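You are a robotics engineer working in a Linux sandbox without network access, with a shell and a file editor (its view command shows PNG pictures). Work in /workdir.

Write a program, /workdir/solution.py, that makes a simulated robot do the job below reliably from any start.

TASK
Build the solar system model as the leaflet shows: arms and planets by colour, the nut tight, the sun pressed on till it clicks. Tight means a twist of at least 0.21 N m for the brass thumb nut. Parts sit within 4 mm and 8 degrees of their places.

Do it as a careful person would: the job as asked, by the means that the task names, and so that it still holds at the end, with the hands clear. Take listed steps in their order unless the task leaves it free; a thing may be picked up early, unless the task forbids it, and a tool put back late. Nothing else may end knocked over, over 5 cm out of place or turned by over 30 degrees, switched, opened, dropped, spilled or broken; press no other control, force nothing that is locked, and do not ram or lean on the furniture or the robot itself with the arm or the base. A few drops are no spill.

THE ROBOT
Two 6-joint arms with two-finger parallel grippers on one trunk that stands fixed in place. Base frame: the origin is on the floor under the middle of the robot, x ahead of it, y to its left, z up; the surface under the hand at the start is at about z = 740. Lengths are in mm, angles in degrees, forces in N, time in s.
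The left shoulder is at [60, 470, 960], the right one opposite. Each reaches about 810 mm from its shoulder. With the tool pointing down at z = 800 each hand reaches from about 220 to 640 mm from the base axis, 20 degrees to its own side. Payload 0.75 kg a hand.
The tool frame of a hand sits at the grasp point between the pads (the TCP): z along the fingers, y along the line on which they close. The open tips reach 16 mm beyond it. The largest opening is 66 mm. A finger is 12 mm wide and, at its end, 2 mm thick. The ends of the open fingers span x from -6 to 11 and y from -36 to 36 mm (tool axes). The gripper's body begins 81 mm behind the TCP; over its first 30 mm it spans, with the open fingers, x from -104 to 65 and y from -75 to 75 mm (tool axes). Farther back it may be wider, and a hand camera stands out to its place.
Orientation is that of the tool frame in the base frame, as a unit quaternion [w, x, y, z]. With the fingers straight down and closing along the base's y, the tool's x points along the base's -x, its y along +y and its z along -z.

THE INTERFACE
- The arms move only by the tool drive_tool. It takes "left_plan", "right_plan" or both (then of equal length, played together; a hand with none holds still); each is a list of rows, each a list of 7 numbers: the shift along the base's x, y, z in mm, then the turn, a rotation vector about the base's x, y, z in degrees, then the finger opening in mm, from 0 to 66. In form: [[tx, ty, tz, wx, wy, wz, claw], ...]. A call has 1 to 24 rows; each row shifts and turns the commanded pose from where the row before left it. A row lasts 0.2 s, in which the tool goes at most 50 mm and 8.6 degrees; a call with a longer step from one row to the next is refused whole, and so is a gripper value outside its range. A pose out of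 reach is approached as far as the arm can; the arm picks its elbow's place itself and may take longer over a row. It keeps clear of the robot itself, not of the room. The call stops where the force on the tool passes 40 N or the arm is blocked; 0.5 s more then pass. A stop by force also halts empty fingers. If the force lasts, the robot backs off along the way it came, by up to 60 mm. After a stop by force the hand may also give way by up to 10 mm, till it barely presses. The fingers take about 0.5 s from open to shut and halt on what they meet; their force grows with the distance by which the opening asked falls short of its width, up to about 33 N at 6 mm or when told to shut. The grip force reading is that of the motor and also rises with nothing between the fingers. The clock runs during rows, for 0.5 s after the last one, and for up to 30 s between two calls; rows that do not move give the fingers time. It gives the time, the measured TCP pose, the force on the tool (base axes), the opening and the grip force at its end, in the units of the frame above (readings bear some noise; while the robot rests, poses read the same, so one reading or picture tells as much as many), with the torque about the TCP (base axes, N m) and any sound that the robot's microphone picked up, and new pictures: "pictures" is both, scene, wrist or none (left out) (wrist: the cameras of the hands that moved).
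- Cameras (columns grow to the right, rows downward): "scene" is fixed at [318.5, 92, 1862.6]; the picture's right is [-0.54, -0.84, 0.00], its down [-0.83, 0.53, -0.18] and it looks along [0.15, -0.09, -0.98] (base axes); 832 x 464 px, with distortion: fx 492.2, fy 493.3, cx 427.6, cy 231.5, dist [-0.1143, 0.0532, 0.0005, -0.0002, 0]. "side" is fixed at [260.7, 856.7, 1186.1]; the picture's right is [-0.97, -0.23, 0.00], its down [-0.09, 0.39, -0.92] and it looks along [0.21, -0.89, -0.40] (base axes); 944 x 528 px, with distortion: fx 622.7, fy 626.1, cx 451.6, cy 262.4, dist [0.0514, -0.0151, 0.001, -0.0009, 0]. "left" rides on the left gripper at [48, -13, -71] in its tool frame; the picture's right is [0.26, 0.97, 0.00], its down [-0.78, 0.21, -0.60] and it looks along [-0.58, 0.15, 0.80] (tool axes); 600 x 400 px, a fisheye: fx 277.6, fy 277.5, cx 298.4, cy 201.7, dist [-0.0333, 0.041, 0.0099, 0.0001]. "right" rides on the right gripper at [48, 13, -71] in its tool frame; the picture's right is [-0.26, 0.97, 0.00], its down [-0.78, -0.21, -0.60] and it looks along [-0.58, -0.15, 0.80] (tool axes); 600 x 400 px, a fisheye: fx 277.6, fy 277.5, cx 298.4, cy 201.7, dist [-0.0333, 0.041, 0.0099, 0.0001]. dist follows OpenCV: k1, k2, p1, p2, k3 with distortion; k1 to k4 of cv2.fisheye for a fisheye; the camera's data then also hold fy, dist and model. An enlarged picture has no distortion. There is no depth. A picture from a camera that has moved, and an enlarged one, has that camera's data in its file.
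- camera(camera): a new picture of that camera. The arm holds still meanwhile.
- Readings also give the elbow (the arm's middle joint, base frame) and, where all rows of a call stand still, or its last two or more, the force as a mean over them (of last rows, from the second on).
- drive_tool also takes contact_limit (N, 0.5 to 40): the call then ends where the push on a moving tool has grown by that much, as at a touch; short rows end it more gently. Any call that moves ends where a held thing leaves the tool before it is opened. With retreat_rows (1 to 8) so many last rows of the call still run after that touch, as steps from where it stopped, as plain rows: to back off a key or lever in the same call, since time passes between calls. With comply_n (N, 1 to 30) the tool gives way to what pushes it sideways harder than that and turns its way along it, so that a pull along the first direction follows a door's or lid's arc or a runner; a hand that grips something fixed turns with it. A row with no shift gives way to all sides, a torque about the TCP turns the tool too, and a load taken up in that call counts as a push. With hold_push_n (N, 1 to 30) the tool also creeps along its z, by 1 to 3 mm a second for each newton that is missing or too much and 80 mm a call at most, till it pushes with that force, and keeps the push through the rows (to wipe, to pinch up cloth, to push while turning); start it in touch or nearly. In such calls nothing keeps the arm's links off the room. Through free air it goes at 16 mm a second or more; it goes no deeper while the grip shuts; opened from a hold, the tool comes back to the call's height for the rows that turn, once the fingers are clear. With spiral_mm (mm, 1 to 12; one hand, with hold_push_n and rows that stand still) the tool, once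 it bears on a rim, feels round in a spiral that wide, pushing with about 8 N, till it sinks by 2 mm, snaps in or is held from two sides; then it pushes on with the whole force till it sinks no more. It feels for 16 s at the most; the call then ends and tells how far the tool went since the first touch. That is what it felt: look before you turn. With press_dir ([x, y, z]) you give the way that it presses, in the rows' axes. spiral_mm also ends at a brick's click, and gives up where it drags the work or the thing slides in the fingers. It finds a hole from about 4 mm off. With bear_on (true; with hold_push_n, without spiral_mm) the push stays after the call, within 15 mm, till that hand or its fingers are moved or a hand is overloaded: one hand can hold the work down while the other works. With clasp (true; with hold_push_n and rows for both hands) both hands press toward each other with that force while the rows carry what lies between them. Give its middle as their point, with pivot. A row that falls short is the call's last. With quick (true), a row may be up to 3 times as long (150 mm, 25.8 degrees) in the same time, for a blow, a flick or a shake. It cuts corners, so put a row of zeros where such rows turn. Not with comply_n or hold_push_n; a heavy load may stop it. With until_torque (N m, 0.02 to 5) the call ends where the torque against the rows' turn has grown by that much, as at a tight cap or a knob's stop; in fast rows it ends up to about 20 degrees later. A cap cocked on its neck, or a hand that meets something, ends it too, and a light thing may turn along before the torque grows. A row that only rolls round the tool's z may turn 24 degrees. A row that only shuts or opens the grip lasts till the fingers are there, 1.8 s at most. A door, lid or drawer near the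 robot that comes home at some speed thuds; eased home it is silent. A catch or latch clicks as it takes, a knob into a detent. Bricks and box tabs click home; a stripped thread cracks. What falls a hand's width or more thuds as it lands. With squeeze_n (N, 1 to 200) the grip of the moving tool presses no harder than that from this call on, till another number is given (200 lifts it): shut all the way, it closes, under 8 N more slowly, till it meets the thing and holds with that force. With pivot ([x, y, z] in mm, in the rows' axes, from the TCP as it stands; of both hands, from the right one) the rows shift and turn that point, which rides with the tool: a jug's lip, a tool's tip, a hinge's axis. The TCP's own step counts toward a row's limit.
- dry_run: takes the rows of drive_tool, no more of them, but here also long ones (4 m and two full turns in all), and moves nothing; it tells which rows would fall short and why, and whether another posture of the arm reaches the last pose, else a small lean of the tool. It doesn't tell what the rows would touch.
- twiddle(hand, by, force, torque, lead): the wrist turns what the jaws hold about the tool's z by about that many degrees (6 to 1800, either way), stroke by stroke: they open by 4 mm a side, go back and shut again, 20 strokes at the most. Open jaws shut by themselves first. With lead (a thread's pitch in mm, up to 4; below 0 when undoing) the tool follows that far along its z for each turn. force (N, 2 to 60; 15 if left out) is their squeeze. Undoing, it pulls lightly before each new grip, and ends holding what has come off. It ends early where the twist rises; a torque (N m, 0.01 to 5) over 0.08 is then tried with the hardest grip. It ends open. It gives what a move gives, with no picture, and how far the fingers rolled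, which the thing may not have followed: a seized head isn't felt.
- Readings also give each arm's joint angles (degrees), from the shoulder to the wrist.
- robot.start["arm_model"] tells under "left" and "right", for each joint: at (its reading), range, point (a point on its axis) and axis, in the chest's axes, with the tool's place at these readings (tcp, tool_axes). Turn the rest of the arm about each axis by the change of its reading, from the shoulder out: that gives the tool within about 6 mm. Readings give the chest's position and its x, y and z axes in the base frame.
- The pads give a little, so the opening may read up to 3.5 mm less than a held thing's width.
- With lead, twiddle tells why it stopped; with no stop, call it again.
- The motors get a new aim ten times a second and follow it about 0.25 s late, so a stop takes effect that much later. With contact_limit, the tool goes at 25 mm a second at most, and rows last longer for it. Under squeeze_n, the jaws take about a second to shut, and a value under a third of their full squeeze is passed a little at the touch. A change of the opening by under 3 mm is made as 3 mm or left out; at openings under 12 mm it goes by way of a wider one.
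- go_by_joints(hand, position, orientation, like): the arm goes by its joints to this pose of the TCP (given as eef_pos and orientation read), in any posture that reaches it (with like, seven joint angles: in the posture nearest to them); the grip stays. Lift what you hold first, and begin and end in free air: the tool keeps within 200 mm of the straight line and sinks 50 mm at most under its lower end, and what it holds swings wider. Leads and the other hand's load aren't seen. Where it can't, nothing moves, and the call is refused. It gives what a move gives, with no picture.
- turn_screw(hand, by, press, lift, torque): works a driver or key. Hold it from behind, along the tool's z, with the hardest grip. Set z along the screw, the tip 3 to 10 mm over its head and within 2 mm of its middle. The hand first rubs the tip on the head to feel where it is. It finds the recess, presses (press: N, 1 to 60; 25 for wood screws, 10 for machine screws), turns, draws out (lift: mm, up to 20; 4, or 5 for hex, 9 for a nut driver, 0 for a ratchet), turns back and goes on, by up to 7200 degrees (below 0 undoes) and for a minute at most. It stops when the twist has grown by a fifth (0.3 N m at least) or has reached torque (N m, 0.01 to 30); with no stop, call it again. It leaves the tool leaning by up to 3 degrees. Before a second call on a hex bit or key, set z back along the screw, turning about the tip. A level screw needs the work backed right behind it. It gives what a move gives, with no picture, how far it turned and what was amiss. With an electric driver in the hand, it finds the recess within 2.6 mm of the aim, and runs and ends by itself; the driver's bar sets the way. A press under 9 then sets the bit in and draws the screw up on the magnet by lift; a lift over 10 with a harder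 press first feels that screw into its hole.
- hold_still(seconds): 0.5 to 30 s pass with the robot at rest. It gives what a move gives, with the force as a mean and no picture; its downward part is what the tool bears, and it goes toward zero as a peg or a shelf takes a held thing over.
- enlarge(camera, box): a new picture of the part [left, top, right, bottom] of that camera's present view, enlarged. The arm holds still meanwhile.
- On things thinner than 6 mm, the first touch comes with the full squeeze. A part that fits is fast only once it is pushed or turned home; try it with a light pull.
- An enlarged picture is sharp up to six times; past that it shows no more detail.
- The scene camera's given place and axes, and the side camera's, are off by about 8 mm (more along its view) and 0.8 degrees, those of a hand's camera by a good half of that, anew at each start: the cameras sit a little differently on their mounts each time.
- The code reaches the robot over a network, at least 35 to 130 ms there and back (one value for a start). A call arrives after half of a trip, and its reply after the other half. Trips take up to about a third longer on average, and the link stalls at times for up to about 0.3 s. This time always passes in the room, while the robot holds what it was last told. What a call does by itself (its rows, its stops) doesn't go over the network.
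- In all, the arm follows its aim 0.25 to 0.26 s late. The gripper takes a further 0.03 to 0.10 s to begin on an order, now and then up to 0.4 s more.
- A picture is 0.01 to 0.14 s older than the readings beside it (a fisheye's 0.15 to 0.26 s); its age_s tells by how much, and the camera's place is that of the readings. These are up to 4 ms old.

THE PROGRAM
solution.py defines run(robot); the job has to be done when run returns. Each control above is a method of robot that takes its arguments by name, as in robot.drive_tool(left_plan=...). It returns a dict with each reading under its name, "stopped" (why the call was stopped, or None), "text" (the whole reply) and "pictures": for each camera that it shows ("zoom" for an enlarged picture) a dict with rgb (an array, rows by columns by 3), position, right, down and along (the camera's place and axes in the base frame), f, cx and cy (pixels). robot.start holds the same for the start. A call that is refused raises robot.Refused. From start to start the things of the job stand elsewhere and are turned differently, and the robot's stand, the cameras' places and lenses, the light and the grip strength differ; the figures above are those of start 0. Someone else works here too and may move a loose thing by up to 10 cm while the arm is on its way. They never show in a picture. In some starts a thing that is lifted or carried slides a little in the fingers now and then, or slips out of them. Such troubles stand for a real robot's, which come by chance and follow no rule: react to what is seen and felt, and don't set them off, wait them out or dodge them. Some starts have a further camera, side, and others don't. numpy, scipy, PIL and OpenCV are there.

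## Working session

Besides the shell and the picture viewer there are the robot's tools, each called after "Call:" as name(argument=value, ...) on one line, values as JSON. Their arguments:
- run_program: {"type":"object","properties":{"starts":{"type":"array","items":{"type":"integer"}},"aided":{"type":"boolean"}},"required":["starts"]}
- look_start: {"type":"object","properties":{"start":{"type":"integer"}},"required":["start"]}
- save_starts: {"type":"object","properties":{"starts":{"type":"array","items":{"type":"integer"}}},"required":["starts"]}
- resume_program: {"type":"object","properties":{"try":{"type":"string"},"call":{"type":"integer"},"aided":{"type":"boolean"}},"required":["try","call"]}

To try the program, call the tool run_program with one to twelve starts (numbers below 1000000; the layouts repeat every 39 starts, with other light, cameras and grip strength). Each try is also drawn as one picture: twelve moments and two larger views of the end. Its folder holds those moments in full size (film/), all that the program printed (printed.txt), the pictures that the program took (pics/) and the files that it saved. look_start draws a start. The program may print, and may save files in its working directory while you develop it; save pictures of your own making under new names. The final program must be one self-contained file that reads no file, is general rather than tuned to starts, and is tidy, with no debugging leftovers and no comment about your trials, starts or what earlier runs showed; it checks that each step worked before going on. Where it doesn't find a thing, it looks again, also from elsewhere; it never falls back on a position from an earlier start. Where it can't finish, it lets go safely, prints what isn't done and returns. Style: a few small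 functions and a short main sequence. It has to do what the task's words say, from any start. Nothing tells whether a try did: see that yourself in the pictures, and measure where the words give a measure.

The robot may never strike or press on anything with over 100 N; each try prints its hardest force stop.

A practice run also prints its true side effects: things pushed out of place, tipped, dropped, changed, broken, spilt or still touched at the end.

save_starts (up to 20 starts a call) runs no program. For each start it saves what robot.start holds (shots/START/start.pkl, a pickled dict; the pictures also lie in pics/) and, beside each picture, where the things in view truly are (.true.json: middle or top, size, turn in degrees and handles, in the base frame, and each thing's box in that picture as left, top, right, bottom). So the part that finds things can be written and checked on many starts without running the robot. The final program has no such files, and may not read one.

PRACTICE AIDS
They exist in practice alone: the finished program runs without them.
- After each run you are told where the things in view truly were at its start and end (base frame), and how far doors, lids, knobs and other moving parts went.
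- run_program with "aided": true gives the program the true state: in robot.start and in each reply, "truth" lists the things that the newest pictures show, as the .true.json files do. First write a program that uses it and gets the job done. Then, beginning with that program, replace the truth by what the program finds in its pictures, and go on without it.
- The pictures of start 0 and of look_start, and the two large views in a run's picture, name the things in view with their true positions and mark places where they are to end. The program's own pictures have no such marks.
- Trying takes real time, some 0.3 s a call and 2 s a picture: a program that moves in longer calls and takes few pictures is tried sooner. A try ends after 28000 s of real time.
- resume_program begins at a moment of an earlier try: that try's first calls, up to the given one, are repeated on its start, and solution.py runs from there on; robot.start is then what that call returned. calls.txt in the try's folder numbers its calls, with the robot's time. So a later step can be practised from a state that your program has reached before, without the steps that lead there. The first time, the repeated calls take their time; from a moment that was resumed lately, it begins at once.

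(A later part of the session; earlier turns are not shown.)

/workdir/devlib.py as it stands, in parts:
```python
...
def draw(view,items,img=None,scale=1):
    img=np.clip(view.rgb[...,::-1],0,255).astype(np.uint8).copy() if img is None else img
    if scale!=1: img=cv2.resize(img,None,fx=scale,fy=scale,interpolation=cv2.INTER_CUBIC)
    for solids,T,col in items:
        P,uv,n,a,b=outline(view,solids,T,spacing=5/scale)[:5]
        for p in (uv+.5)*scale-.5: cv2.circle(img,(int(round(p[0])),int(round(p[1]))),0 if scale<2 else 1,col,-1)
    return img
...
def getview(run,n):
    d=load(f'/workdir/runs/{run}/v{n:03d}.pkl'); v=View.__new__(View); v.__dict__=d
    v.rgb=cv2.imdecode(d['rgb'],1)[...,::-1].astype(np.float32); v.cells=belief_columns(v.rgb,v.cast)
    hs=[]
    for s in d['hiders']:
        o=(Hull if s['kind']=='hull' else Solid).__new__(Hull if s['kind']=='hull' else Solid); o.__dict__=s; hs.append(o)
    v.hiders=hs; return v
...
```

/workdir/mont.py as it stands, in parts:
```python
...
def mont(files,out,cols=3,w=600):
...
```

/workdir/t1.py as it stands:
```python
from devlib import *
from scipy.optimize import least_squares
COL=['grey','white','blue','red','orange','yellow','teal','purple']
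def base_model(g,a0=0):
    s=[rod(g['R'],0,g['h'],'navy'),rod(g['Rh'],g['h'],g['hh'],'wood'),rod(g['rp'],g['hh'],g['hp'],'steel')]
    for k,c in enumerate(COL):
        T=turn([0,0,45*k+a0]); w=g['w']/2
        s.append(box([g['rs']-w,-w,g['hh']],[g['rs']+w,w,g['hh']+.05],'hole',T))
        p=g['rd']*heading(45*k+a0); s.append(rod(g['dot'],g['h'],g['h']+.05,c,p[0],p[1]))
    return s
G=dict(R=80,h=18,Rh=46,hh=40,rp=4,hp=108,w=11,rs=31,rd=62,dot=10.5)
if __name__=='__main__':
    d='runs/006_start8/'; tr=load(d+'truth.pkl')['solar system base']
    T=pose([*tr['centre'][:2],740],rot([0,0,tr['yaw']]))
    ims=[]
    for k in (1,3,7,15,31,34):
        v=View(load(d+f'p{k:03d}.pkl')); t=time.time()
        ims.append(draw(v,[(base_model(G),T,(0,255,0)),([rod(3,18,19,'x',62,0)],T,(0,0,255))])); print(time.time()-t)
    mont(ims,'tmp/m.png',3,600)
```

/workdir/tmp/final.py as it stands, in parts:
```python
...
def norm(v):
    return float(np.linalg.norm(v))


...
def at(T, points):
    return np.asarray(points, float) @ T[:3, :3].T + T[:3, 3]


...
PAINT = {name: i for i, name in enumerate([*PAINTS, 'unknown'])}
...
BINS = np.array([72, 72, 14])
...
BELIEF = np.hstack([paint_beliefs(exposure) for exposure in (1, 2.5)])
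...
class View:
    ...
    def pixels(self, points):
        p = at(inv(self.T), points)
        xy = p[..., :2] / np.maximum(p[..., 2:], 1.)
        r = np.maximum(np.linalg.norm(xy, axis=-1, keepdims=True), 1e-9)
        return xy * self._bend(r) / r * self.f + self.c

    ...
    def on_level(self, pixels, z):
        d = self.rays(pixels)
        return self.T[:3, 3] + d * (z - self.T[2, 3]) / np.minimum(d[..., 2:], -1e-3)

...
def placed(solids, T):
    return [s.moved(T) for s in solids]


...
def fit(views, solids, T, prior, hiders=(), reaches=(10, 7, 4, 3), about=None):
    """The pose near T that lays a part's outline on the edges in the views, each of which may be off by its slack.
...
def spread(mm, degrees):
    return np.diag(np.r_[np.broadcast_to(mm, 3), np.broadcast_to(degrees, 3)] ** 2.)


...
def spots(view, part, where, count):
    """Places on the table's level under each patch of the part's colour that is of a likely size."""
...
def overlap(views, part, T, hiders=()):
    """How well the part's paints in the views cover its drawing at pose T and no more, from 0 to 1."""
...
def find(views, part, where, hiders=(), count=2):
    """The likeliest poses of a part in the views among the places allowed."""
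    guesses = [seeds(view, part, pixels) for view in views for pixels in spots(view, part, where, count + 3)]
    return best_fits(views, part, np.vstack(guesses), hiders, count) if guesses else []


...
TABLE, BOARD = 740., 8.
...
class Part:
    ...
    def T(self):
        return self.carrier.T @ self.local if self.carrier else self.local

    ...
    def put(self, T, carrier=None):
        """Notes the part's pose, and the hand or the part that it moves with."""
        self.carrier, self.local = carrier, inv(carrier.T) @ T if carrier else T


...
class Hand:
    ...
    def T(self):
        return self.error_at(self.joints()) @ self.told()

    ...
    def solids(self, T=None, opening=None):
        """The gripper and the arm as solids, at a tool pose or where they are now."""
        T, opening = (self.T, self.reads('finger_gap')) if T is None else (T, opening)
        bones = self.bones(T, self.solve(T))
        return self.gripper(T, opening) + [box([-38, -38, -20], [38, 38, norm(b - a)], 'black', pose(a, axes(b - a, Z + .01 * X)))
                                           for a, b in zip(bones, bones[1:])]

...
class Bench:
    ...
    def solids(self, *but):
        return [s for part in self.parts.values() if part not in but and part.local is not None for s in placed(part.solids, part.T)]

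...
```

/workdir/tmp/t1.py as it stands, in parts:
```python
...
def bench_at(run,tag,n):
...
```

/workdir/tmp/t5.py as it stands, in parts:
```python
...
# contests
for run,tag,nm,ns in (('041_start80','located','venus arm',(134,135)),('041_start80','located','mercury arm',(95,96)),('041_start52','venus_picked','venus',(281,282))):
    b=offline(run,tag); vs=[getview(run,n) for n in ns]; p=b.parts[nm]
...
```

View /workdir/tmp/m.png

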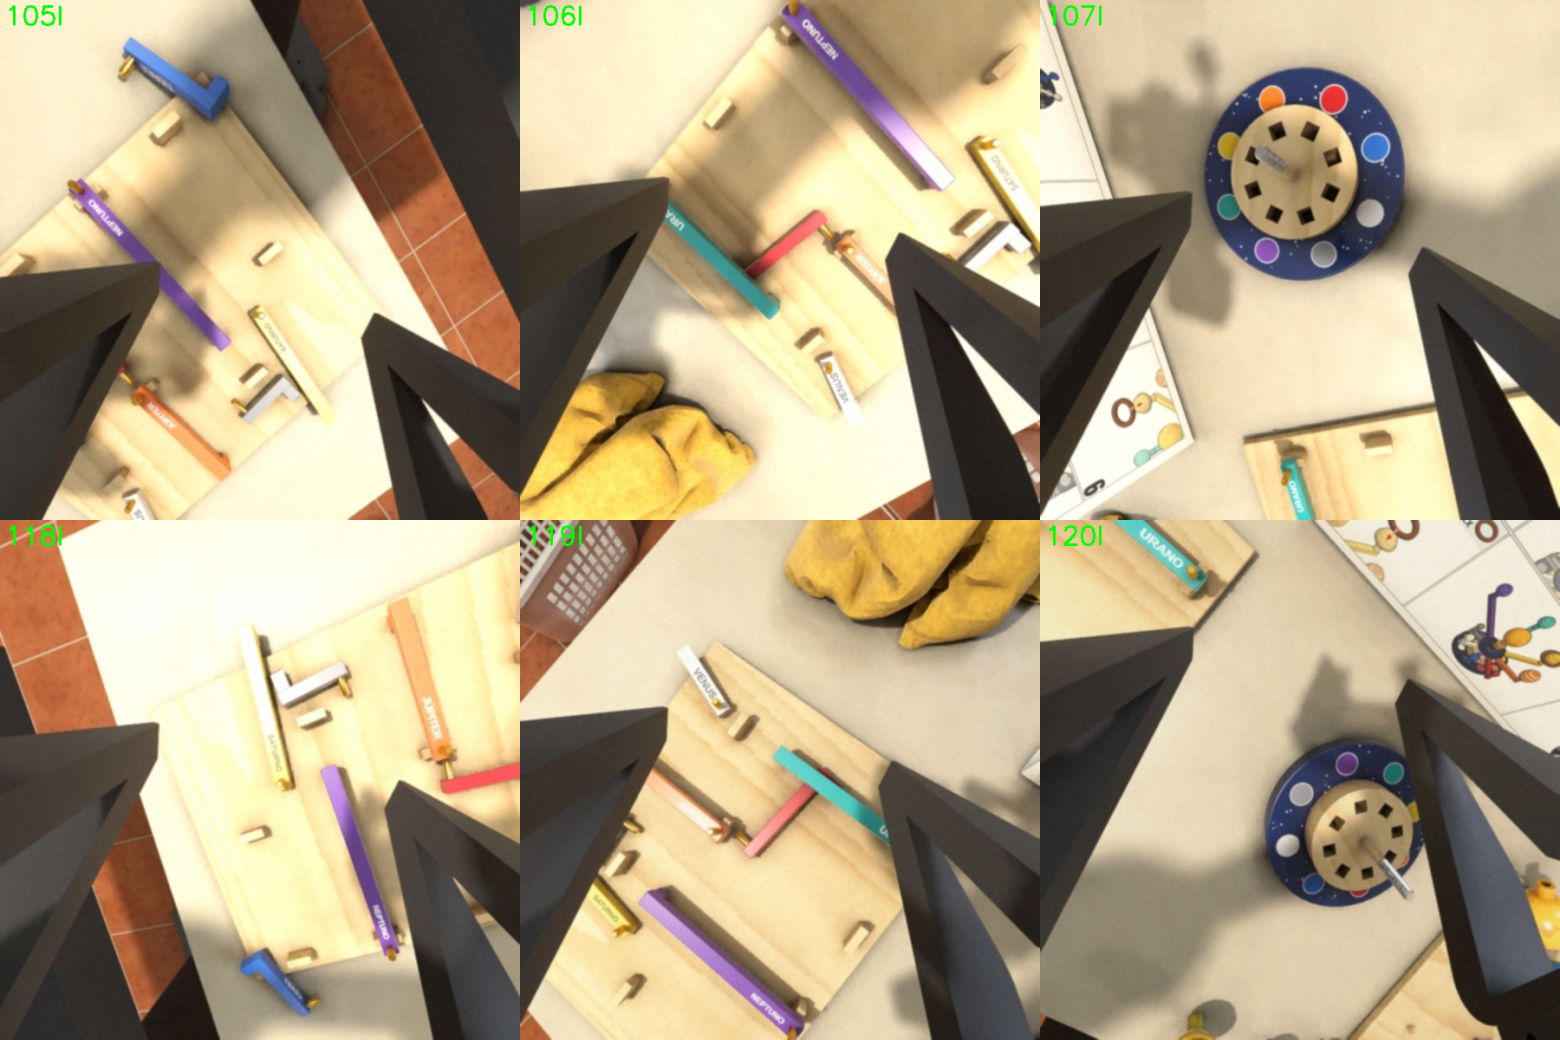

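```bash
cd /workdir && cat src/b_vision.py | sed -n 95,235p; cat src/e_parts.py | sed -n 1,143p
```

```text
        normal = -np.sign(d) * np.eye(3)[face]
        if curved:
            radial = (o + d * t[:, None]) * (np.arange(3) < curved) / h[0]
            normal = np.where((face < curved)[:, None], radial, normal)
        return np.where((t < far.min(1)) & (t > 0), t, np.inf), normal @ self.T[:3, :3].T

    def distance(self, points):
        p = np.abs(at(inv(self.T), points))
        if self.kind == 'ball':
            return np.linalg.norm(p, axis=-1) - self.half[0]
        if self.kind == 'rod':
            p = np.stack([np.hypot(p[..., 0], p[..., 1]), p[..., 2]], -1)
        out = p - self.half[-p.shape[-1]:]
        return np.linalg.norm(np.maximum(out, 0), axis=-1) + np.minimum(out.max(-1), 0)

    def edges(self, eye, step):
        """Points and tangents, about a step apart, on all lines that may show as edges from the eye."""
        o, h = at(inv(self.T), eye), self.half
        lines, circles = [], []
        if self.kind == 'box':
            for i in range(3):
                a, b, c = np.roll(np.diag(h), -i, 0)
                lines += [(s * b + t * c, a) for s in (-1, 1) for t in (-1, 1) if h[i] > .2 and (h[2] > .2 or i == 2 or (s, t)[1 - i] > 0)]
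        elif self.kind == 'rod':
            circles = [(s * h[2] * Z, h[0], np.eye(3)) for s in ((-1, 1) if h[2] > .2 else (1,))]
            if h[2] > .2 and norm(o[:2]) > 1.1 * h[0]:
                spread = np.degrees(np.arccos(h[0] / norm(o[:2])))
                lines = [(h[0] * heading(bearing(o) + s * spread), h[2] * Z) for s in (-1, 1)]
        elif norm(o) > h[0]:
            k = (h[0] / norm(o)) ** 2
            circles = [(o * k, h[0] * np.sqrt(1 - k), axes(o, [.3, .5, .8]))]
        P, D = [np.zeros((0, 3))], [np.zeros((0, 3))]
        for middle, reach in lines:
            n = int(np.clip(2 * norm(reach) / step, 2, 40))
            P.append(middle + ((np.arange(n) + 1.) / (n + 1) * 2 - 1)[:, None] * reach)
            D.append(np.tile(unit(reach), (n, 1)))
        for middle, radius, R in circles:
            t = np.linspace(0, 2 * np.pi, int(np.clip(6.3 * radius / step, 10, 90)), endpoint=False)[:, None]
            P.append(middle + radius * (np.cos(t) * R[:, 0] + np.sin(t) * R[:, 1]))
            D.append(np.cos(t) * R[:, 1] - np.sin(t) * R[:, 0])
        return at(self.T, np.vstack(P)), np.vstack(D) @ self.T[:3, :3].T


class Hull(Solid):
    """The convex hull of some corners."""

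    def __init__(self, corners, colour):
        middle = corners.mean(0)
        super().__init__('hull', pose(middle), np.abs(corners - middle).max(0), colour)
        planes = np.unique(ConvexHull(corners - middle).equations.round(4), axis=0)
        self.normals, self.offsets = planes[:, :3], planes[:, 3]

    def hit(self, eye, rays):
        slope = rays @ self.T[:3, :3] @ self.normals.T + 1e-12
        t = -(self.normals @ at(inv(self.T), eye) + self.offsets) / slope
        near, far = np.where(slope < 0, t, -np.inf), np.where(slope > 0, t, np.inf).min(1)
        t = near.max(1)
        return np.where((t < far) & (t > 0), t, np.inf), self.normals[near.argmax(1)] @ self.T[:3, :3].T

    def distance(self, points):
        return (at(inv(self.T), points) @ self.normals.T + self.offsets).max(-1)


def distances(solids, points):
    """How far each point is from the nearest of the solids; less than zero inside one."""
    return np.min([s.distance(points) for s in solids], 0)


class Room:
    """Solids to keep clear of."""

    def __init__(self, solids):
        self.solids = [s for s in solids if s.half[2] > .2]
        self.middles = np.array([s.T[:3, 3] for s in self.solids])
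        self.bounds = np.array([norm(s.half) for s in self.solids])

    def clearance(self, points, radii, far):
        """The least distance between the solids and balls about the points; told up to far."""
        near = cdist(self.middles, points) - radii - self.bounds[:, None] < far
        return min([far] + [(self.solids[i].distance(points[near[i]]) - radii[near[i]]).min() for i in np.flatnonzero(near.any(1))])


def box(low, high, colour, T=np.eye(4)):
    low, high = np.array(low, float), np.array(high, float)
    return Solid('box', T @ pose((low + high) / 2), (high - low) / 2, colour)


def rod(radius, z0, z1, colour, x=0., y=0.):
    return Solid('rod', pose([x, y, (z0 + z1) / 2]), [radius, radius, (z1 - z0) / 2], colour)


def ball(radius, z, colour):
    return Solid('ball', pose([0, 0, z]), [radius] * 3, colour)


def placed(solids, T):
    return [s.moved(T) for s in solids]


def cast(solids, eye, rays):
    """Which solid each ray meets first (-1 for none), how far off, and the normal there."""
    first, depth, normals = np.full(len(rays), -1), np.full(len(rays), np.inf), rays.copy()
    for i, solid in enumerate(solids):
        offset = solid.T[:3, 3] - eye
        near = np.flatnonzero(offset @ offset - (rays @ offset) ** 2 < solid.half @ solid.half)
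        if len(near):
            t, normal = solid.hit(eye, rays[near])
            nearer = t < depth[near]
            first[near[nearer]], depth[near[nearer]], normals[near[nearer]] = i, t[nearer], normal[nearer]
    return first, depth, normals


def paints_seen(solids, first, normals):
    """The paints that rays meet. Grey and white take the colour of the light from the table where they do not face up."""
    paints = np.array([PAINT[s.colour] for s in solids] + [UNKNOWN])[first]
    return np.where(np.isin(paints, PALE) & (normals[:, 2] < .45), UNKNOWN, paints)


def outline(view, solids, T, hiders=(), spacing=7.):
    """The edges of a part at pose T that show in a view: points in the part's frame, their pixels,
    normals in the picture, and the colours on the near and the far side of each normal."""
    eye, world = view.T[:3, 3], placed(solids, T)
    found = [s.edges(eye, spacing * norm(s.T[:3, 3] - eye) / view.f[0]) for s in world]
    P, D = (np.vstack([f[i] for f in found]) for i in (0, 1))
    owner = np.repeat(np.arange(len(world)), [len(f[0]) for f in found])
    uv = view.pixels(P)
    along = view.pixels(P + .1 * D) - uv
    keep = view.inside(uv, 4) & ((P - eye) @ view.T[:3, 2] > 20)
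    keep &= np.linalg.norm(along, axis=1) > .025 * view.f[0] / np.linalg.norm(P - eye, axis=1)
    P, uv, owner, n = P[keep], uv[keep], owner[keep], unit(along[keep]) @ [[0, 1], [-1, 0]]
    world = world + list(hiders) + view.hiders
    reach = np.linalg.norm(P - eye, axis=1)
    (i, di, ni), (j, dj, nj) = (cast(world, eye, view.rays(uv + s * .6 * n)) for s in (-1, 1))
    di, dj = np.minimum(di, 1e5), np.minimum(dj, 1e5)
    slack = 1.5 + 4 * reach / view.f[0]
    own = ((i == owner) | (j == owner)) & (np.minimum(di, dj) > reach - slack - 2)
    a, b = paints_seen(world, i, ni), paints_seen(world, j, nj)
    colours = np.array([s.colour for s in world] + [''])
    differ = (colours[i] != colours[j]) | ((ni * nj).sum(1) < .7) | (np.abs(di - dj) > 2 * slack + 2)
    keep = own & differ
    return at(inv(T), P[keep]), uv[keep], n[keep], a[keep], b[keep]


# ---------------------------------------------------------------- the parts
TABLE, BOARD = 740., 8.
HUB_TOP, POST_TOP, SOCKET_RING, BAR, PEG, PIN, BOSS, NUT = 40., 108., 31., 10., 15., 14., 22., 14.
PROUD = {'nut': 7.5, 'sun': 1.}  # how far over their seats these parts stay until they are screwed or pressed down
PLANETS = {  # colour of the arm and of the ball, length of the arm, radius of the ball; in their order round the base
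    'mercury': ('grey', 'stone', 53, 9), 'venus': ('white', 'white', 66, 12), 'earth': ('blue', 'blue', 79, 12.5),
    'mars': ('red', 'rust', 92, 10.5), 'jupiter': ('orange', 'amber', 107, 23), 'saturn': ('yellow', 'gold', 123, 19),
    'uranus': ('teal', 'teal', 139, 16), 'neptune': ('purple', 'purple', 155, 15.5)}

# Where a part can be gripped: between two of its points, so wide, closing along the axes marked, with the fingers leaning
# so freely from its upright, and with that point so far along the fingers (from the deepest hold to the slightest).
Handle = namedtuple('Handle', 'start end width closing lean depths cost')


class Part:
    """A part's shape, the ways in which it may rest and be gripped, its seat in the model and where it is now.
    It goes down on to its seat by its stroke. Its crown is the level and the gap at which fingertips can press on it."""

    def __init__(self, name, kind, solids, handles=(), rests=((0, 0, 0),), on=None, seat=np.eye(4), stroke=0., crown=None):
        self.name, self.kind, self.solids, self.colour = name, kind, solids, solids[0].colour
        self.handles, self.rests, self.on, self.seat = handles, np.array([rot(r) for r in rests]), on, seat
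        self.stroke, self.crown, self.proud, self.stemmed = stroke, crown, PROUD.get(kind, 0.), kind in ('ball', 'sun')
        self.carrier, self.local, self.grasp, self.grasps, self.misses, self.fast = None, None, None, [], [], not self.proud
        self.foot = min(s.T[2, 3] - s.half[2] for s in solids) * Z
        painted = [s for s in solids if s.colour != 'unknown']
        cores = [cloud([s], -2.5, -min(.8, s.half[2] / 2), 50 if s is solids[0] else 12) for s in painted]
        for hole in solids[-1:] * (kind in ('ring', 'nut')):
            cores[0] = cores[0][np.hypot(*cores[0][:, :2].T) > hole.half[0] + 1]
        self.core = np.vstack(cores)
        self.core_paints = np.repeat([PAINT[s.colour] for s in painted], [len(c) for c in cores])
        self.halo, self.skin = cloud(solids, 3, 6, 60), cloud(solids, -.5, 0, 240)
        self.middle, half = solids[0].T[:3, 3], solids[0].half
        self.size = np.linalg.norm(self.skin - self.middle, axis=1).max()
        self.area = 3.5 * half[0] * half[1]
        self.marks = self.middle + np.diag([half[0] * (kind in ('arm', 'base')), 0, 30])
        self.spins = spins(kind)
        self.wobble = np.minimum(250 / np.array([max(half[1:]), max(half[::2]), max(half[:2])]), 15)

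    @property
    def T(self):
        return self.carrier.T @ self.local if self.carrier else self.local

    @property
    def centre(self):
        return at(self.T, self.middle)

    @property
    def goal(self):
        return self.on.T @ self.seat

    @property
    def seated(self):
        return self.carrier is self.on

    @property
    def tip(self):
        """The foot of an arm's pin, in its own frame."""
        return self.solids[2].T[:3, 3] * [1, 1, 0] + BAR * Z

    def turned(self, A, B):
        """By how many degrees two poses of the part differ, in the ways that show."""
        return norm(rotvec(inv(A) @ B)) if self.kind == 'arm' else angle(A[:3, 2], B[:3, 2])

    def offset(self, goal):
        """How far the part's foot is from where it is at the goal."""
        return at(self.T, self.foot) - at(goal, self.foot)

    def rise(self, goal):
        """How high the part stands over its goal; infinitely high if it is not in line with it."""
        offset = self.offset(goal)
        return offset[2] if norm(offset[:2]) < 5.5 and offset[2] > -5 and self.turned(self.T, goal) < 20 else np.inf

    def put(self, T, carrier=None):
        """Notes the part's pose, and the hand or the part that it moves with."""
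        self.carrier, self.local = carrier, inv(carrier.T) @ T if carrier else T


def spins(kind):
    """Turns about a part's middle that leave its main solid as it is."""
    if kind == 'arm':
        return np.array([turn(flip * Z) @ turn(roll * X) for flip in (0, 180) for roll in range(0, 360, 15)])
    if kind in ('ball', 'sun'):
        return np.array([turn(tilt * heading(way)) for tilt in range(0, 180, 12)
                         for way in np.arange(0, 360, 12 / np.sin(np.radians(tilt + .1)))])
    return np.array([turn(way * Z) for way in (range(0, 360, 5) if kind == 'base' else [0])])


def make_base():
    solids = [rod(79.2, 0, 18, 'navy'), rod(46, 18, HUB_TOP, 'wood'), rod(3.8, HUB_TOP, POST_TOP - 1.5, 'unknown')]
    for i, (colour, *_) in enumerate(PLANETS.values()):
        solids += placed([box([-5.28, -5.28, HUB_TOP], [5.28, 5.28, HUB_TOP + .05], 'hole', pose(SOCKET_RING * X)),
                          rod(10.07, 18, 18.05, colour, 61.45)], turn(45 * i * Z))
    return Part('base', 'base', solids, [Handle(64 * Z, 72 * Z, 8, X + Y, .4, (6, 10), 0)])


def make_arm(name, colour, length, base, index):
    solids = [box([-5.8, -5.85, 0], [length - 6.2, 5.85, 9.8], colour), box([-5, -5, -15], [5, 5, 0], colour),
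              rod(2.75, 9.8, 23.5, 'brass', length - 12)]
    near, far = np.array([2, 0, BAR / 2]), np.array([length - 14, 0, BAR / 2])
    handles = [Handle(near, near + 22 * X, 12, Y, .4, (10.5, 14), 0), Handle(near, far, 12, Y, .6, (10.5, 14), .2),
               Handle(near, far, BAR, Z, 1, (10.5, 14), .2), Handle(-9 * Z, -11 * Z, 10, X, 9, (10.5, 14), 1)]
    return Part(name + ' arm', 'arm', solids, handles, [(0, 0, 0), (0, 5, 0), (90, 0, 0), (-90, 0, 0)],
                base, turn(45 * index * Z) @ pose([SOCKET_RING, 0, HUB_TOP]), PEG, (BAR, 2))


def make_ball(name, kind, colour, radius, stem, length, on, foot, stroke, more=()):
    reach = radius + length
    lying = np.degrees(np.arccos(radius / np.hypot(reach, stem)) + np.arctan2(stem, reach))
    solids = [ball(radius - .4, 0, colour), rod(stem, -reach, -.8 * radius, colour), *more]
    handles = [Handle(0 * Z, 0 * Z, 2 * radius, X + Y + (1 if more else .1) * Z, lean, (5, 9), 0) for lean in (.4, .6, 2)]
    handles += [Handle((4 - reach) * Z, (8 - reach) * Z, 2 * stem, X + Y, 9, (9, 13), .5)]
    return Part(name, kind, solids, handles, [(0, 0, 0), (0, 0, 0), (lying, 0, 0), (lying, 0, 0), (115, 0, 0), (160, 0, 0)],
                on, pose(foot + reach * Z), stroke, (.9 * radius, .85 * radius))


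def make_parts():
    base = make_base()
    parts = [base]
    for i, (name, (colour, paint, length, radius)) in enumerate(PLANETS.items()):
        arm = make_arm(name, colour, length, base, i)
        ledge = [rod(21.5, -5, -2, paint)] * (name == 'saturn')
        parts += [arm, make_ball(name, 'ball', paint, radius, 6.1, 15.4, arm, [length - 12, 0, BAR], PIN, ledge)]
    clamp = HUB_TOP + BAR
    parts += [make_ball('sun', 'sun', 'sun', 28.4, 7.9, 11.9, base, (POST_TOP - 12) * Z, 13),
              Part('clamp disc', 'disc', [rod(39.5, 0, 3.5, 'navy'), rod(11, 3.5, BOSS, 'navy'), rod(4.3, BOSS, BOSS + .05, 'unknown')],
                   [Handle(13 * Z, 15 * Z, 22, X + Y, .3, (8, 11), 0)], on=base, seat=pose(clamp * Z), stroke=POST_TOP - clamp, crown=(3.5, 40)),
              Part('nut', 'nut', [rod(14.7, 4, NUT, 'brass'), rod(8.7, 0, 4, 'brass'), rod(4.1, NUT, NUT + .05, 'unknown')],
                   [Handle(9 * Z, 9 * Z, 29.4, X + Y, 0, (9, 10), 0)], on=base, seat=pose((clamp + BOSS) * Z), stroke=POST_TOP - clamp - BOSS),
              Part('ring', 'ring', [rod(29, 0, 4, 'brown'), rod(19.5, 4, 4.05, 'unknown')],
                   [Handle(2 * Z, 2 * Z, 58, X + Y, lean, (depth, 14), 0) for lean, depth in ((.1, 12), (.5, 9))], seat=pose(-2 * Z), stroke=16, crown=(4, 46))]
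    parts = {part.name: part for part in parts}
    parts['ring'].on = parts['saturn']
    return parts


def make_boards():
    """The board on the left, with blocks for the arms, and the one on the right, with pegs for the planets."""
    rows, slab = (120, 40, -40, -120), box([-165, -130, 0], [165, 130, BOARD], 'wood')
    blocks = [box([x - 12.5, y - 5, BOARD], [x + 12.5, y + 5, BOARD + 16], 'wood') for x, ys in zip(rows, (62, 21, 75, 5)) for y in (ys, -115)]
    pegs = [rod(4, BOARD, BOARD + 11, 'wood', x, y) for x, y in [(x, y) for x in rows for y in (85, 0)] + [(-40, -85)]]
    return [Part('board', 'board', [slab, *fittings]) for fittings in (blocks, pegs)]
```

```bash
cd /workdir && cat tmp/t1.py | head -30; grep -v " pic " runs/044_start18/log.txt | grep "mercury" | grep -v "arm" | cut -c1-150 | tail -70
```

```text
from devlib import *
np.set_printoptions(legacy='1.25')
def bench_at(run,tag,n):
    b=offline(run,tag); v=getview(run,n)
    for nm,p in b.parts.items():
        if nm in v.parts:
            c=v.carriers.get(nm); c=b.parts.get(c) 
            p.carrier=None; p.local=v.parts[nm]
    for nm,p in b.parts.items():
        c=b.parts.get(v.carriers.get(nm))
        if c: p.carrier=c; p.local=inv(v.parts[c.name])@v.parts[nm]
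    return b
if __name__=='__main__':
  for run,nm,ns in (('040_start39','neptune',(272,273)),('040_start39','neptune',(277,278)),('040_start41','saturn',(325,326)),('040_start41','saturn',(327,328)),('040_start46','neptune',(281,282)),('040_start46','neptune',(283,284))):
    b=bench_at(run,'sun',ns[-1]); t=time.time(); print(run,ns)
    try: sight_support(b,b.parts[nm],[getview(run,n) for n in ns])
    except Trouble as e: print(e)
    print('t',round(time.time()-t,1))
  for run,n in (('040_start40',367),('040_start51',322),('040_start9',408)):
    b=bench_at(run,'sun',n); v=getview(run,n); t=time.time(); print(run)
    import devlib; devlib.overview=lambda b:[v]
    T0=b.base.T
    look_over(b,[b.parts[x] for x in ORDER]); print('t',time.time()-t, gap_between(T0,b.base.T))
    print([round(bearing((inv(b.parts[x+' arm'].seat)@b.parts[x+' arm'].local)[:3,0]),1) for x in PLANETS])
[330 c87 t214] picked out mercury 0.09 0.43 [410.7 -58.2 802.2] 27
[938 c264 t619] picked out mercury 0.08 0.39 [410.1 -58.4 799.3] 28
[952 c268 t631] contest mercury 0.05 base 0.46
[952 c268 t631] contest mercury 0.08 base 0.46
[952 c268 t631] stem mercury 1.70 1.14 37.04
[952 c268 t631] locate mercury 2 0.07 [392.8 -65.  765.1] 30 38.82
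[964 c270 t637] contest mercury 0.08 base 0.51
[965 c270 t637] contest mercury 0.08 base 0.51
[965 c270 t637] stem mercury 1.00 0.00 58.39
[965 c270 t637] locate mercury 3 0.08 [393.5 -63.9 765. ] 54 38.47
[984 c279 t645] picked out mercury 0.07 0.33 [397.6 -68.4 758.1] 148
[1002 c284 t659] contest mercury 0.08 base 0.57
[1002 c284 t659] contest mercury 0.09 base 0.57
[1002 c284 t659] contest mercury 0.10 base 0.57
[1002 c284 t659] locate mercury 2 0.00 [397.6 -68.4 758.1] 148 0.00
[1050 c300 t688] picked out mercury 0.28 0.28 [ 424.1 -390.5  751.4] 169
[1067 c304 t703] stem mercury 3.43 3.43 23.64
[1068 c304 t703] locate mercury 2 0.25 [ 419.3 -387.5  775.1] 0 24.37
[1075 c306 t707] stem mercury 4.42 4.42 0.21
[1075 c306 t707] locate mercury 3 0.25 [ 419.7 -387.8  775.2] 0 0.48
[1086 c309 t716] stem mercury 3.97 3.97 0.18
[1086 c309 t716] locate mercury 4 0.22 [ 419.7 -387.   774.8] 0 0.84
[5260 c1319 t2775] stem mercury 1.70 1.70 0.36
[5260 c1319 t2775] locate mercury 2 0.21 [ 419.3 -387.2  774.5] 0 0.53
[5269 c1321 t2780] stem mercury 4.88 4.88 0.24
[5269 c1321 t2780] locate mercury 3 0.17 [ 419.5 -387.6  774.5] 0 0.43
[5279 c1323 t2788] stem mercury 4.83 4.83 0.44
[5279 c1323 t2788] locate mercury 4 0.17 [ 420.  -387.4  774.9] 0 0.72
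[5302 c1334 t2800] picked out mercury 0.06 0.20 [ 415.1 -393.2  761.1] 3
[5315 c1338 t2811] stem mercury 4.24 2.26 0.25
[5315 c1338 t2811] locate mercury 2 0.16 [ 419.4 -387.2  775.2] 0 15.86
[5327 c1341 t2820] stem mercury 6.19 6.19 0.33
[5327 c1341 t2820] locate mercury 3 0.13 [ 419.1 -387.3  775.2] 0 0.38
[5336 c1344 t2828] stem mercury 3.93 3.93 0.27
[5336 c1344 t2828] locate mercury 4 0.12 [ 419.5 -387.7  775.3] 0 0.55
[5354 c1353 t2834] picked out mercury 0.05 0.18 [ 413.8 -396.5  751.1] 147
[5368 c1358 t2846] stem mercury 4.52 4.16 4.25
[5368 c1358 t2846] locate mercury 2 0.12 [ 419.1 -387.4  774.6] 4 25.84
[5375 c1360 t2851] stem mercury 4.53 4.53 0.58
[5375 c1360 t2851] locate mercury 3 0.16 [ 419.3 -387.2  774.9] 0 26.14
[5386 c1363 t2860] stem mercury 5.15 5.15 0.35
[5386 c1363 t2860] locate mercury 4 0.12 [ 419.7 -388.   775.4] 0 1.03
[5430 c1379 t2890] picked out mercury 0.08 0.39 [ 342.4 -117.   760.5] 1
[5452 c1384 t2907] contest mercury 0.08 base 0.43
[5452 c1384 t2907] contest mercury 0.08 base 0.43
[5453 c1384 t2907] stem mercury 2.46 0.24 53.82
[5453 c1384 t2907] locate mercury 2 0.13 [326.6 -99.  785.9] 148 34.92
[5468 c1387 t2917] contest mercury 0.08 base 0.40
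[5468 c1387 t2917] contest mercury 0.09 base 0.40
[5469 c1387 t2917] stem mercury 3.35 0.24 148.71
[5469 c1387 t2917] locate mercury 3 0.09 [311.2 -73.8 813.9] 156 75.40
[5494 c1398 t2931] picked out mercury 0.06 0.32 [314.3 -76.1 764. ] 130
[5514 c1403 t2946] contest mercury 0.07 base 0.44
[5515 c1403 t2946] contest mercury 0.04 base 0.44
[5515 c1403 t2946] stem mercury 2.26 0.20 19.28
[5515 c1403 t2946] locate mercury 2 0.09 [305.4 -66.8 778.3] 122 19.28
[5531 c1406 t2957] contest mercury 0.11 base 0.42
[5531 c1406 t2957] contest mercury 0.10 base 0.42
[5532 c1406 t2957] contest mercury 0.14 base 0.42
[5532 c1406 t2957] locate mercury 3 0.00 [314.3 -76.1 764. ] 130 0.00
[5579 c1422 t2987] picked out mercury 0.05 0.24 [ 359.4 -119.6  783.3] 118
[5595 c1426 t2998] stem mercury 2.16 0.45 109.18
[5596 c1426 t2998] locate mercury 2 0.05 [325.9 -80.3 764.8] 158 54.89
[5613 c1429 t3008] contest mercury 0.12 base 0.36
[5614 c1429 t3008] stem mercury 4.40 0.96 108.93
[5614 c1429 t3008] locate mercury 3 0.12 [ 331.6 -114.7  775.1] 149 29.46
[5626 c1431 t3016] contest mercury 0.06 base 0.48
[5627 c1431 t3016] contest mercury 0.15 base 0.48
[5627 c1431 t3016] contest mercury 0.10 base 0.48
[5627 c1431 t3016] locate mercury 4 0.00 [ 359.4 -119.6  783.3] 118 0.00
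```

```bash
cd /workdir && grep -n "pic\|locate mercury" runs/044_start18/log.txt | awk '/t27[67]|t278|t281|t282/' | cut -c1-60 | tr '\n' '|'; sed -n 1,75p src/b_vision.py; cat src/c_fit.py
```

```text
83:[413 c107 t276] pic 33 right|874:[5243 c1314 t2765] pic 298 left|875:[5244 c1315 t2765] pic 299 right|881:[5252 c1317 t2770] pic 300 right|882:[5258 c1319 t2775] pic 301 right|884:[5260 c1319 t2775] locate mercury 2 0.21 [ 419.3 -387.2 |885:[5265 c1321 t2780] pic 302 right|887:[5269 c1321 t2780] locate mercury 3 0.17 [ 419.5 -387.6 |888:[5275 c1323 t2788] pic 303 right|890:[5279 c1323 t2788] locate mercury 4 0.17 [ 420.  -387.4 |894:[5315 c1338 t2811] pic 306 right|896:[5315 c1338 t2811] locate mercury 2 0.16 [ 419.4 -387.2 |897:[5325 c1341 t2820] pic 307 right|899:[5327 c1341 t2820] locate mercury 3 0.13 [ 419.1 -387.3 |900:[5334 c1344 t2828] pic 308 right|902:[5336 c1344 t2828] locate mercury 4 0.12 [ 419.5 -387.7 |

# ---------------------------------------------------------------- pictures
class View:
    """A picture with its lens and the pose T of its camera (x right, y down, z along the view)."""

    def __init__(self, picture, cast=np.zeros(2)):
        self.rgb = cv2.GaussianBlur(picture['rgb'].astype(np.float32), (0, 0), .9)
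        self.cast = white_balance(self.rgb, cast)
        self.cells = belief_columns(self.rgb, self.cast)
        self.size = np.array(self.rgb.shape[1::-1])
        self.f = np.array([picture['f'], picture.get('fy', picture['f'])])
        self.c = np.array([picture['cx'], picture['cy']])
        self.lens, self.k = picture.get('model'), picture.get('dist')
        self.T = self.told = pose(picture['position'], axes(picture['along'], picture['right']))
        self.hiders, self.slack = [], .7

    def shifted(self, pixels):
        view = copy.copy(self)
        view.c = self.c + pixels
        return view

    def behind(self, solids):
        view = copy.copy(self)
        view.hiders = self.hiders + solids
        return view

    def pixels(self, points):
        p = at(inv(self.T), points)
        xy = p[..., :2] / np.maximum(p[..., 2:], 1.)
        r = np.maximum(np.linalg.norm(xy, axis=-1, keepdims=True), 1e-9)
        return xy * self._bend(r) / r * self.f + self.c

    def rays(self, pixels):
        xy = (np.asarray(pixels, float) - self.c) / self.f
        r = np.maximum(np.linalg.norm(xy, axis=-1, keepdims=True), 1e-9)
        table = np.tan(np.linspace(0, 1.45, 400))
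        xy = xy / r * (np.interp(r, self._bend(table), table) if self.lens else r)
        return unit(np.concatenate([xy, np.ones_like(r)], -1)) @ self.T[:3, :3].T

    def _bend(self, r):
        if self.lens == 'fisheye':
            t = np.arctan(r)
            return t * (1 + sum(k * t ** (2 * i + 2) for i, k in enumerate(self.k)))
        if self.lens:
            s = np.minimum(r, 1.2) ** 2
            return r * (1 + self.k[0] * s + self.k[1] * s * s)
        return r

    def on_level(self, pixels, z):
        d = self.rays(pixels)
        return self.T[:3, 3] + d * (z - self.T[2, 3]) / np.minimum(d[..., 2:], -1e-3)

    def cell(self, pixels):
        u, v = np.moveaxis(np.clip(pixels + .5, 0, self.size - 1).astype(int), -1, 0)
        return self.cells[v, u]

    def inside(self, pixels, margin=2):
        return ((pixels > margin) & (pixels < self.size - 1 - margin)).all(-1)


def sample(image, pixels):
    """Values of an image at an array of sub-pixel places."""
    flat = pixels.reshape(-1, 2).astype(np.float32)
    padded = np.pad(flat, ((0, 1024 - len(flat) % 1024), (0, 0))).reshape(-1, 1024, 2)
    out = cv2.remap(image, padded, None, cv2.INTER_LINEAR, borderMode=cv2.BORDER_REPLICATE)
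    return out.reshape(-1, *image.shape[2:])[:len(flat)].reshape(pixels.shape[:-1] + image.shape[2:])


# ---------------------------------------------------------------- solids
class Solid:
    """A box, an upright cylinder or a ball, with its half sizes, in the frame T of a part."""

    def __init__(self, kind, T, half, colour):
        self.kind, self.T, self.half, self.colour = kind, T, np.array(half, float), colour


# ---------------------------------------------------------------- fitting a part to its edges
def edge_score(near, far, a, b):
    """How well the colour cells on the two sides of a place speak for an edge between the paints a and b."""
    a, b = a[:, None], b[:, None]
    contrast = np.maximum(BELIEF[a, near] - BELIEF[a, far], BELIEF[b, far] - BELIEF[b, near])
    crease = np.where(a == UNKNOWN, .6, np.minimum(BELIEF[a, near], BELIEF[a, far]))
    return np.clip(.15 + np.where(a == b, .75 * crease, 1.5 * contrast), .1, 1)


def scan(view, uv, n, a, b, reach):
    """Along each normal, the offsets and strengths of the three likeliest places of its edge."""
    s = np.arange(-reach - 3, reach + 4.)
    line = uv[:, None] + s[:, None] * n[:, None]
    side = (n @ [[0, 1], [-1, 0]])[:, None]
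    c = sum(sample(view.rgb, line + k * side) for k in (-1.5, 0, 1.5)) / 3
    step = np.linalg.norm(c[:, 2:] - c[:, :-2], axis=2)
    before, here, after = step[:, 1:-3], step[:, 2:-2], step[:, 3:-1]
    offset = s[3:-3] + np.clip((before - after) / np.minimum(2 * (before - 2 * here + after), -1e-6), -.5, .5)
    strength = here ** 2 / (here ** 2 + (5 + .05 * c[:, 3:-3].mean(2)) ** 2) * ((here >= before) & (here > after))
    cells = view.cell(line)
    strength = strength * edge_score(cells[:, :-6], cells[:, 6:], a, b) * view.inside(line[:, 3:-3])
    best = np.argsort(-strength, axis=1)[:, :3]
    return np.take_along_axis(offset, best, 1), np.take_along_axis(strength, best, 1)


def slide(view, solids, T, hiders, reach):
    """T shifted across the line of sight to where the outline matches best, within reach (mm)."""
    P, uv, n, a, b = outline(view, solids, T, hiders, 12.)
    if len(P) < 8:
        return T, 0.
    middle = at(T, P.mean(0))
    distance = norm(middle - view.T[:3, 3])
    radius = reach * view.f[0] / distance
    step = max(2., radius / 16)
    g = np.arange(-int(radius / step), int(radius / step) + 1) * step
    shifts = np.array([(u, v) for u in g for v in g if np.hypot(u, v) <= radius])
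    image = cv2.GaussianBlur(view.rgb, (0, 0), step / 2)
    places = uv[:, None] + shifts
    near, far = (sample(image, places + s * step * n[:, None]) for s in (-1, 1))
    d = np.linalg.norm(far - near, axis=2)
    score = d / (d + 10 + .1 * (near + far).mean(2)) * edge_score(*(view.cell(places + s * step * n[:, None]) for s in (-1, 1)), a, b) * view.inside(places)
    score = score.mean(0) * (1 - .15 * (shifts ** 2).sum(1) / radius ** 2)
    ray = view.rays(view.pixels(middle) + shifts[score.argmax()])
    return pose(T[:3, 3] + view.T[:3, 3] + distance * ray - middle, T[:3, :3]), float(score.max())


def matches(view, solids, T, hiders, reach):
    """A part's edges near pose T in a view: the offsets and strengths of the picture's edges beside them,
    and how each moves with a nudge of the pose and with a shift of the picture."""
    P, uv, n, a, b = outline(view, solids, T, hiders)
    moves = [((view.pixels(at(nudge(T, d), P)) - uv) * n).sum(1) / .01 for d in .01 * np.eye(6)]
    return (*scan(view, uv, n, a, b, reach), np.column_stack(moves), n)


def fit(views, solids, T, prior, hiders=(), reaches=(10, 7, 4, 3), about=None):
    """The pose near T that lays a part's outline on the edges in the views, each of which may be off by its slack.
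    prior is the covariance of the pose about T. Returns the pose, its covariance, the share of the outline found,
    and the views as shifted."""
    about, size = T if about is None else about, 6 + 2 * len(views)
    slack = [view.slack * view.f[0] / norm(view.T[:3, 3] - T[:3, 3]) for view in views]
    stiffness = np.linalg.inv(block_diag(prior, np.diag(np.repeat(slack, 2) ** 2)))
    shift = np.zeros((len(views), 2))
    for reach in reaches:
        seen = [matches(view.shifted(s), solids, T, hiders, reach) for view, s in zip(views, shift)]
        offset, strength, moves = (np.vstack([m[i] for m in seen]) for i in range(3))
        J, step = np.hstack([moves, block_diag(*[m[3] for m in seen])]), np.zeros(size)
        pull = stiffness @ np.r_[gap_between(T, about), -shift.ravel()]
        for sigma in np.maximum(reach / np.array([1.5, 2, 2, 3, 3, 4, 4]), 1):
            w = strength * np.exp(-.5 * ((offset - (J @ step)[:, None]) / sigma) ** 2)
            w /= (w.sum(1, keepdims=True) + .12) * (sigma ** 2 + 5)
            H = stiffness + (J.T * w.sum(1)) @ J
            step = np.linalg.solve(H, pull + J.T @ (w * offset).sum(1))
        T, shift = nudge(T, step), shift + step[6:].reshape(-1, 2)
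    found = (strength * np.exp(-.5 * ((offset - (J @ step)[:, None]) / 1.5) ** 2)).max(1)
    return T, np.linalg.inv(H)[:6, :6], found.sum() / (len(found) + 3), [v.shifted(s) for v, s in zip(views, shift)]


def spread(mm, degrees):
    return np.diag(np.r_[np.broadcast_to(mm, 3), np.broadcast_to(degrees, 3)] ** 2.)
```

```bash
cd /workdir && cat > tmp/v2.py <<'EOF'
from devlib import *
from tmp.t1 import bench_at
ims=[]
for run,tag,ns in (('044_start18','venus',(300,301,302,303,306,307,308)),):
    b=bench_at(run,tag,303); p=b.parts['mercury']
    for n in ns:
        v=getview(run,n); T,_,sh,vs=fit([v],p.solids,p.T,spread(.1,.1),(),(5,4,3))
        print(n,round(sh,2),round(overlap(vs,p,T,b.solids(p)),2), v.cast)
        im=draw(v,[]); bel=(BELIEF[PAINT['stone']][v.cells]*255).astype(np.uint8)
        c=v.pixels(p.T[:3,3]).astype(int); r=int(16*v.f[0]/norm(p.T[:3,3]-v.T[:3,3]))
        cut=lambda im:cv2.getRectSubPix(im,(2*r,2*r),tuple(map(float,c)))
        ims+= [cut(im),cv2.cvtColor(cut(bel),8)]
mont(ims,'tmp/m.png',6,250)
EOF
./py tmp/v2.py
```

```text
300 0.4 0.54 [-0.01 -0.03]
301 0.27 0.74 [-0.02  0.  ]
302 0.32 0.21 [ 0.04 -0.12]
303 0.34 0.57 [-0.03  0.02]
306 0.32 0.21 [ 0.04 -0.12]
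307 0.34 0.22 [ 0.04 -0.12]
308 0.26 0.74 [-0.02  0.  ]
```

View /workdir/tmp/m.png

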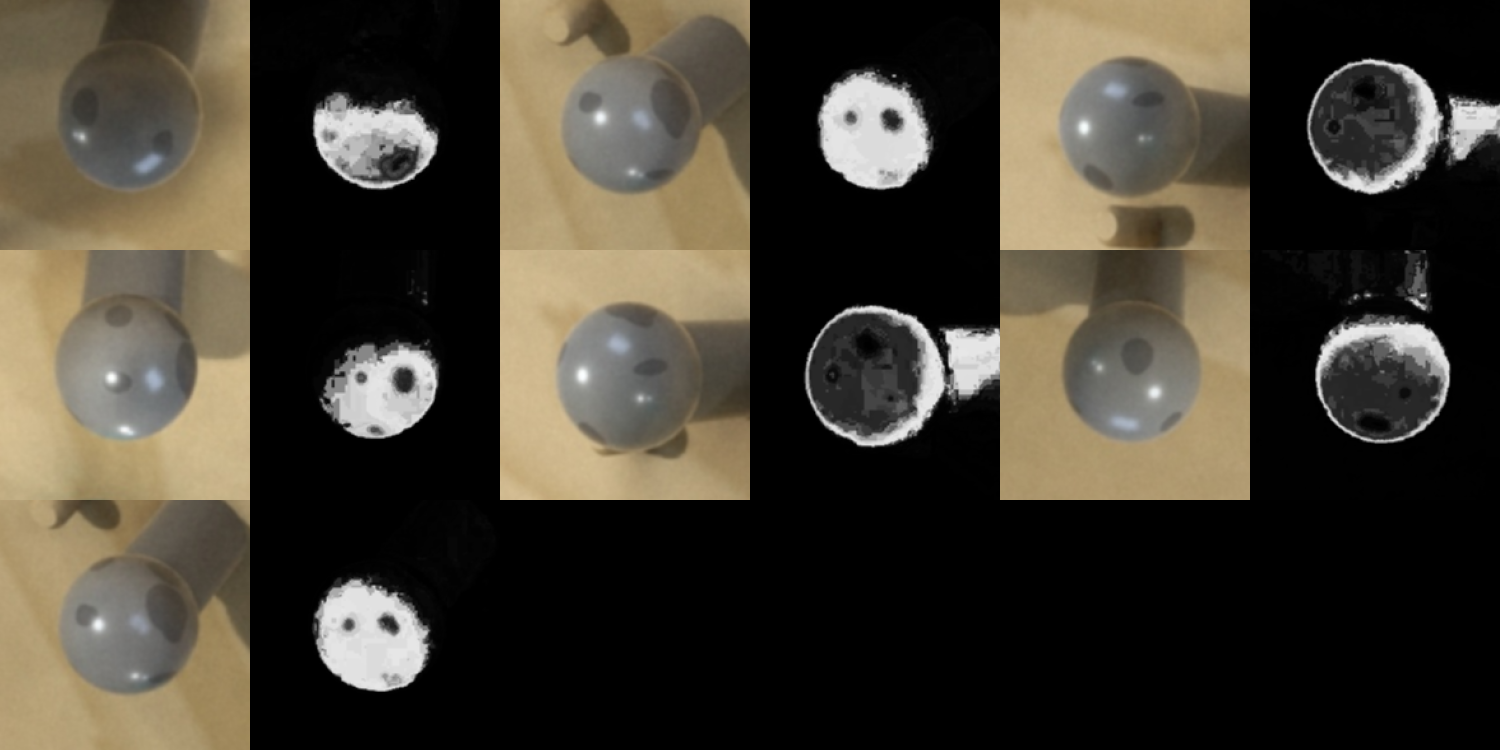

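```bash
cd /workdir && cat > tmp/v3.py <<'EOF'
from devlib import *
from tmp.t1 import bench_at
run='044_start14'
b=bench_at(run,'survey',104); p=b.parts['mercury arm']; p.put(None)
true=np.array([419,480,760]); ims=[]
model=placed(b.base.solids,b.base.T)
for n in (25,105,106,118,119):
    v=getview(run,n)
    sp=spots(v,p,b.on_table,7)
    print(n,v.cast,'glare',v.cells.max()>=BINS.prod(),[v.on_level(s,TABLE+20).mean(0)[:2].round().tolist() for s in sp])
    print('   ',[(round(m.score,2),at(m.T,p.middle).round().tolist()) for m in find([v],p,b.on_table,model,4)])
    c=v.pixels(true); r=int(50*v.f[0]/norm(true-v.T[:3,3]))
    cut=lambda im:cv2.getRectSubPix(im,(2*r,2*r),tuple(map(float,c)))
    ims+=[cut(draw(v,[]))]+[cv2.cvtColor(cut((BELIEF[PAINT[k]][v.cells]*255).astype(np.uint8)),8) for k in ('grey',)]
mont(ims,'tmp/m.png',6,250)
EOF
./py tmp/v3.py
```

```text
25 [ 0.02 -0.02] glare True [[422.0, 359.0], [537.0, 53.0], [527.0, 114.0], [590.0, -354.0], [496.0, 90.0], [427.0, 296.0], [343.0, 226.0]]
    [(0.14, [422.0, 353.0, 769.0]), (0.11, [419.0, 361.0, 748.0]), (0.06, [527.0, 114.0, 784.0]), (0.02, [530.0, 114.0, 748.0])]
105 [ 0.01 -0.04] glare True [[341.0, 235.0], [302.0, 259.0]]
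    [(0.03, [339.0, 220.0, 750.0]), (0.02, [338.0, 228.0, 750.0]), (0.02, [342.0, 248.0, 778.0]), (0.01, [349.0, 251.0, 760.0])]
106 [ 0.02 -0.04] glare True [[414.0, 389.0], [569.0, 502.0], [424.0, 297.0]]
    [(0.16, [568.0, 503.0, 760.0]), (0.13, [559.0, 490.0, 791.0]), (0.11, [577.0, 524.0, 748.0]), (0.1, [574.0, 514.0, 751.0])]
118 [ 0.01 -0.04] glare True [[335.0, 250.0], [341.0, 212.0], [310.0, 250.0]]
    [(0.03, [332.0, 237.0, 744.0]), (0.03, [344.0, 250.0, 772.0]), (0.03, [340.0, 237.0, 760.0]), (0.03, [345.0, 213.0, 760.0])]
119 [ 0.01 -0.04] glare False [[640.0, 242.0], [450.0, 577.0], [569.0, 502.0]]
    [(0.14, [571.0, 507.0, 776.0]), (0.0, [635.0, 254.0, 773.0]), (0.0, [635.0, 258.0, 769.0]), (0.0, [446.0, 576.0, 772.0])]
```

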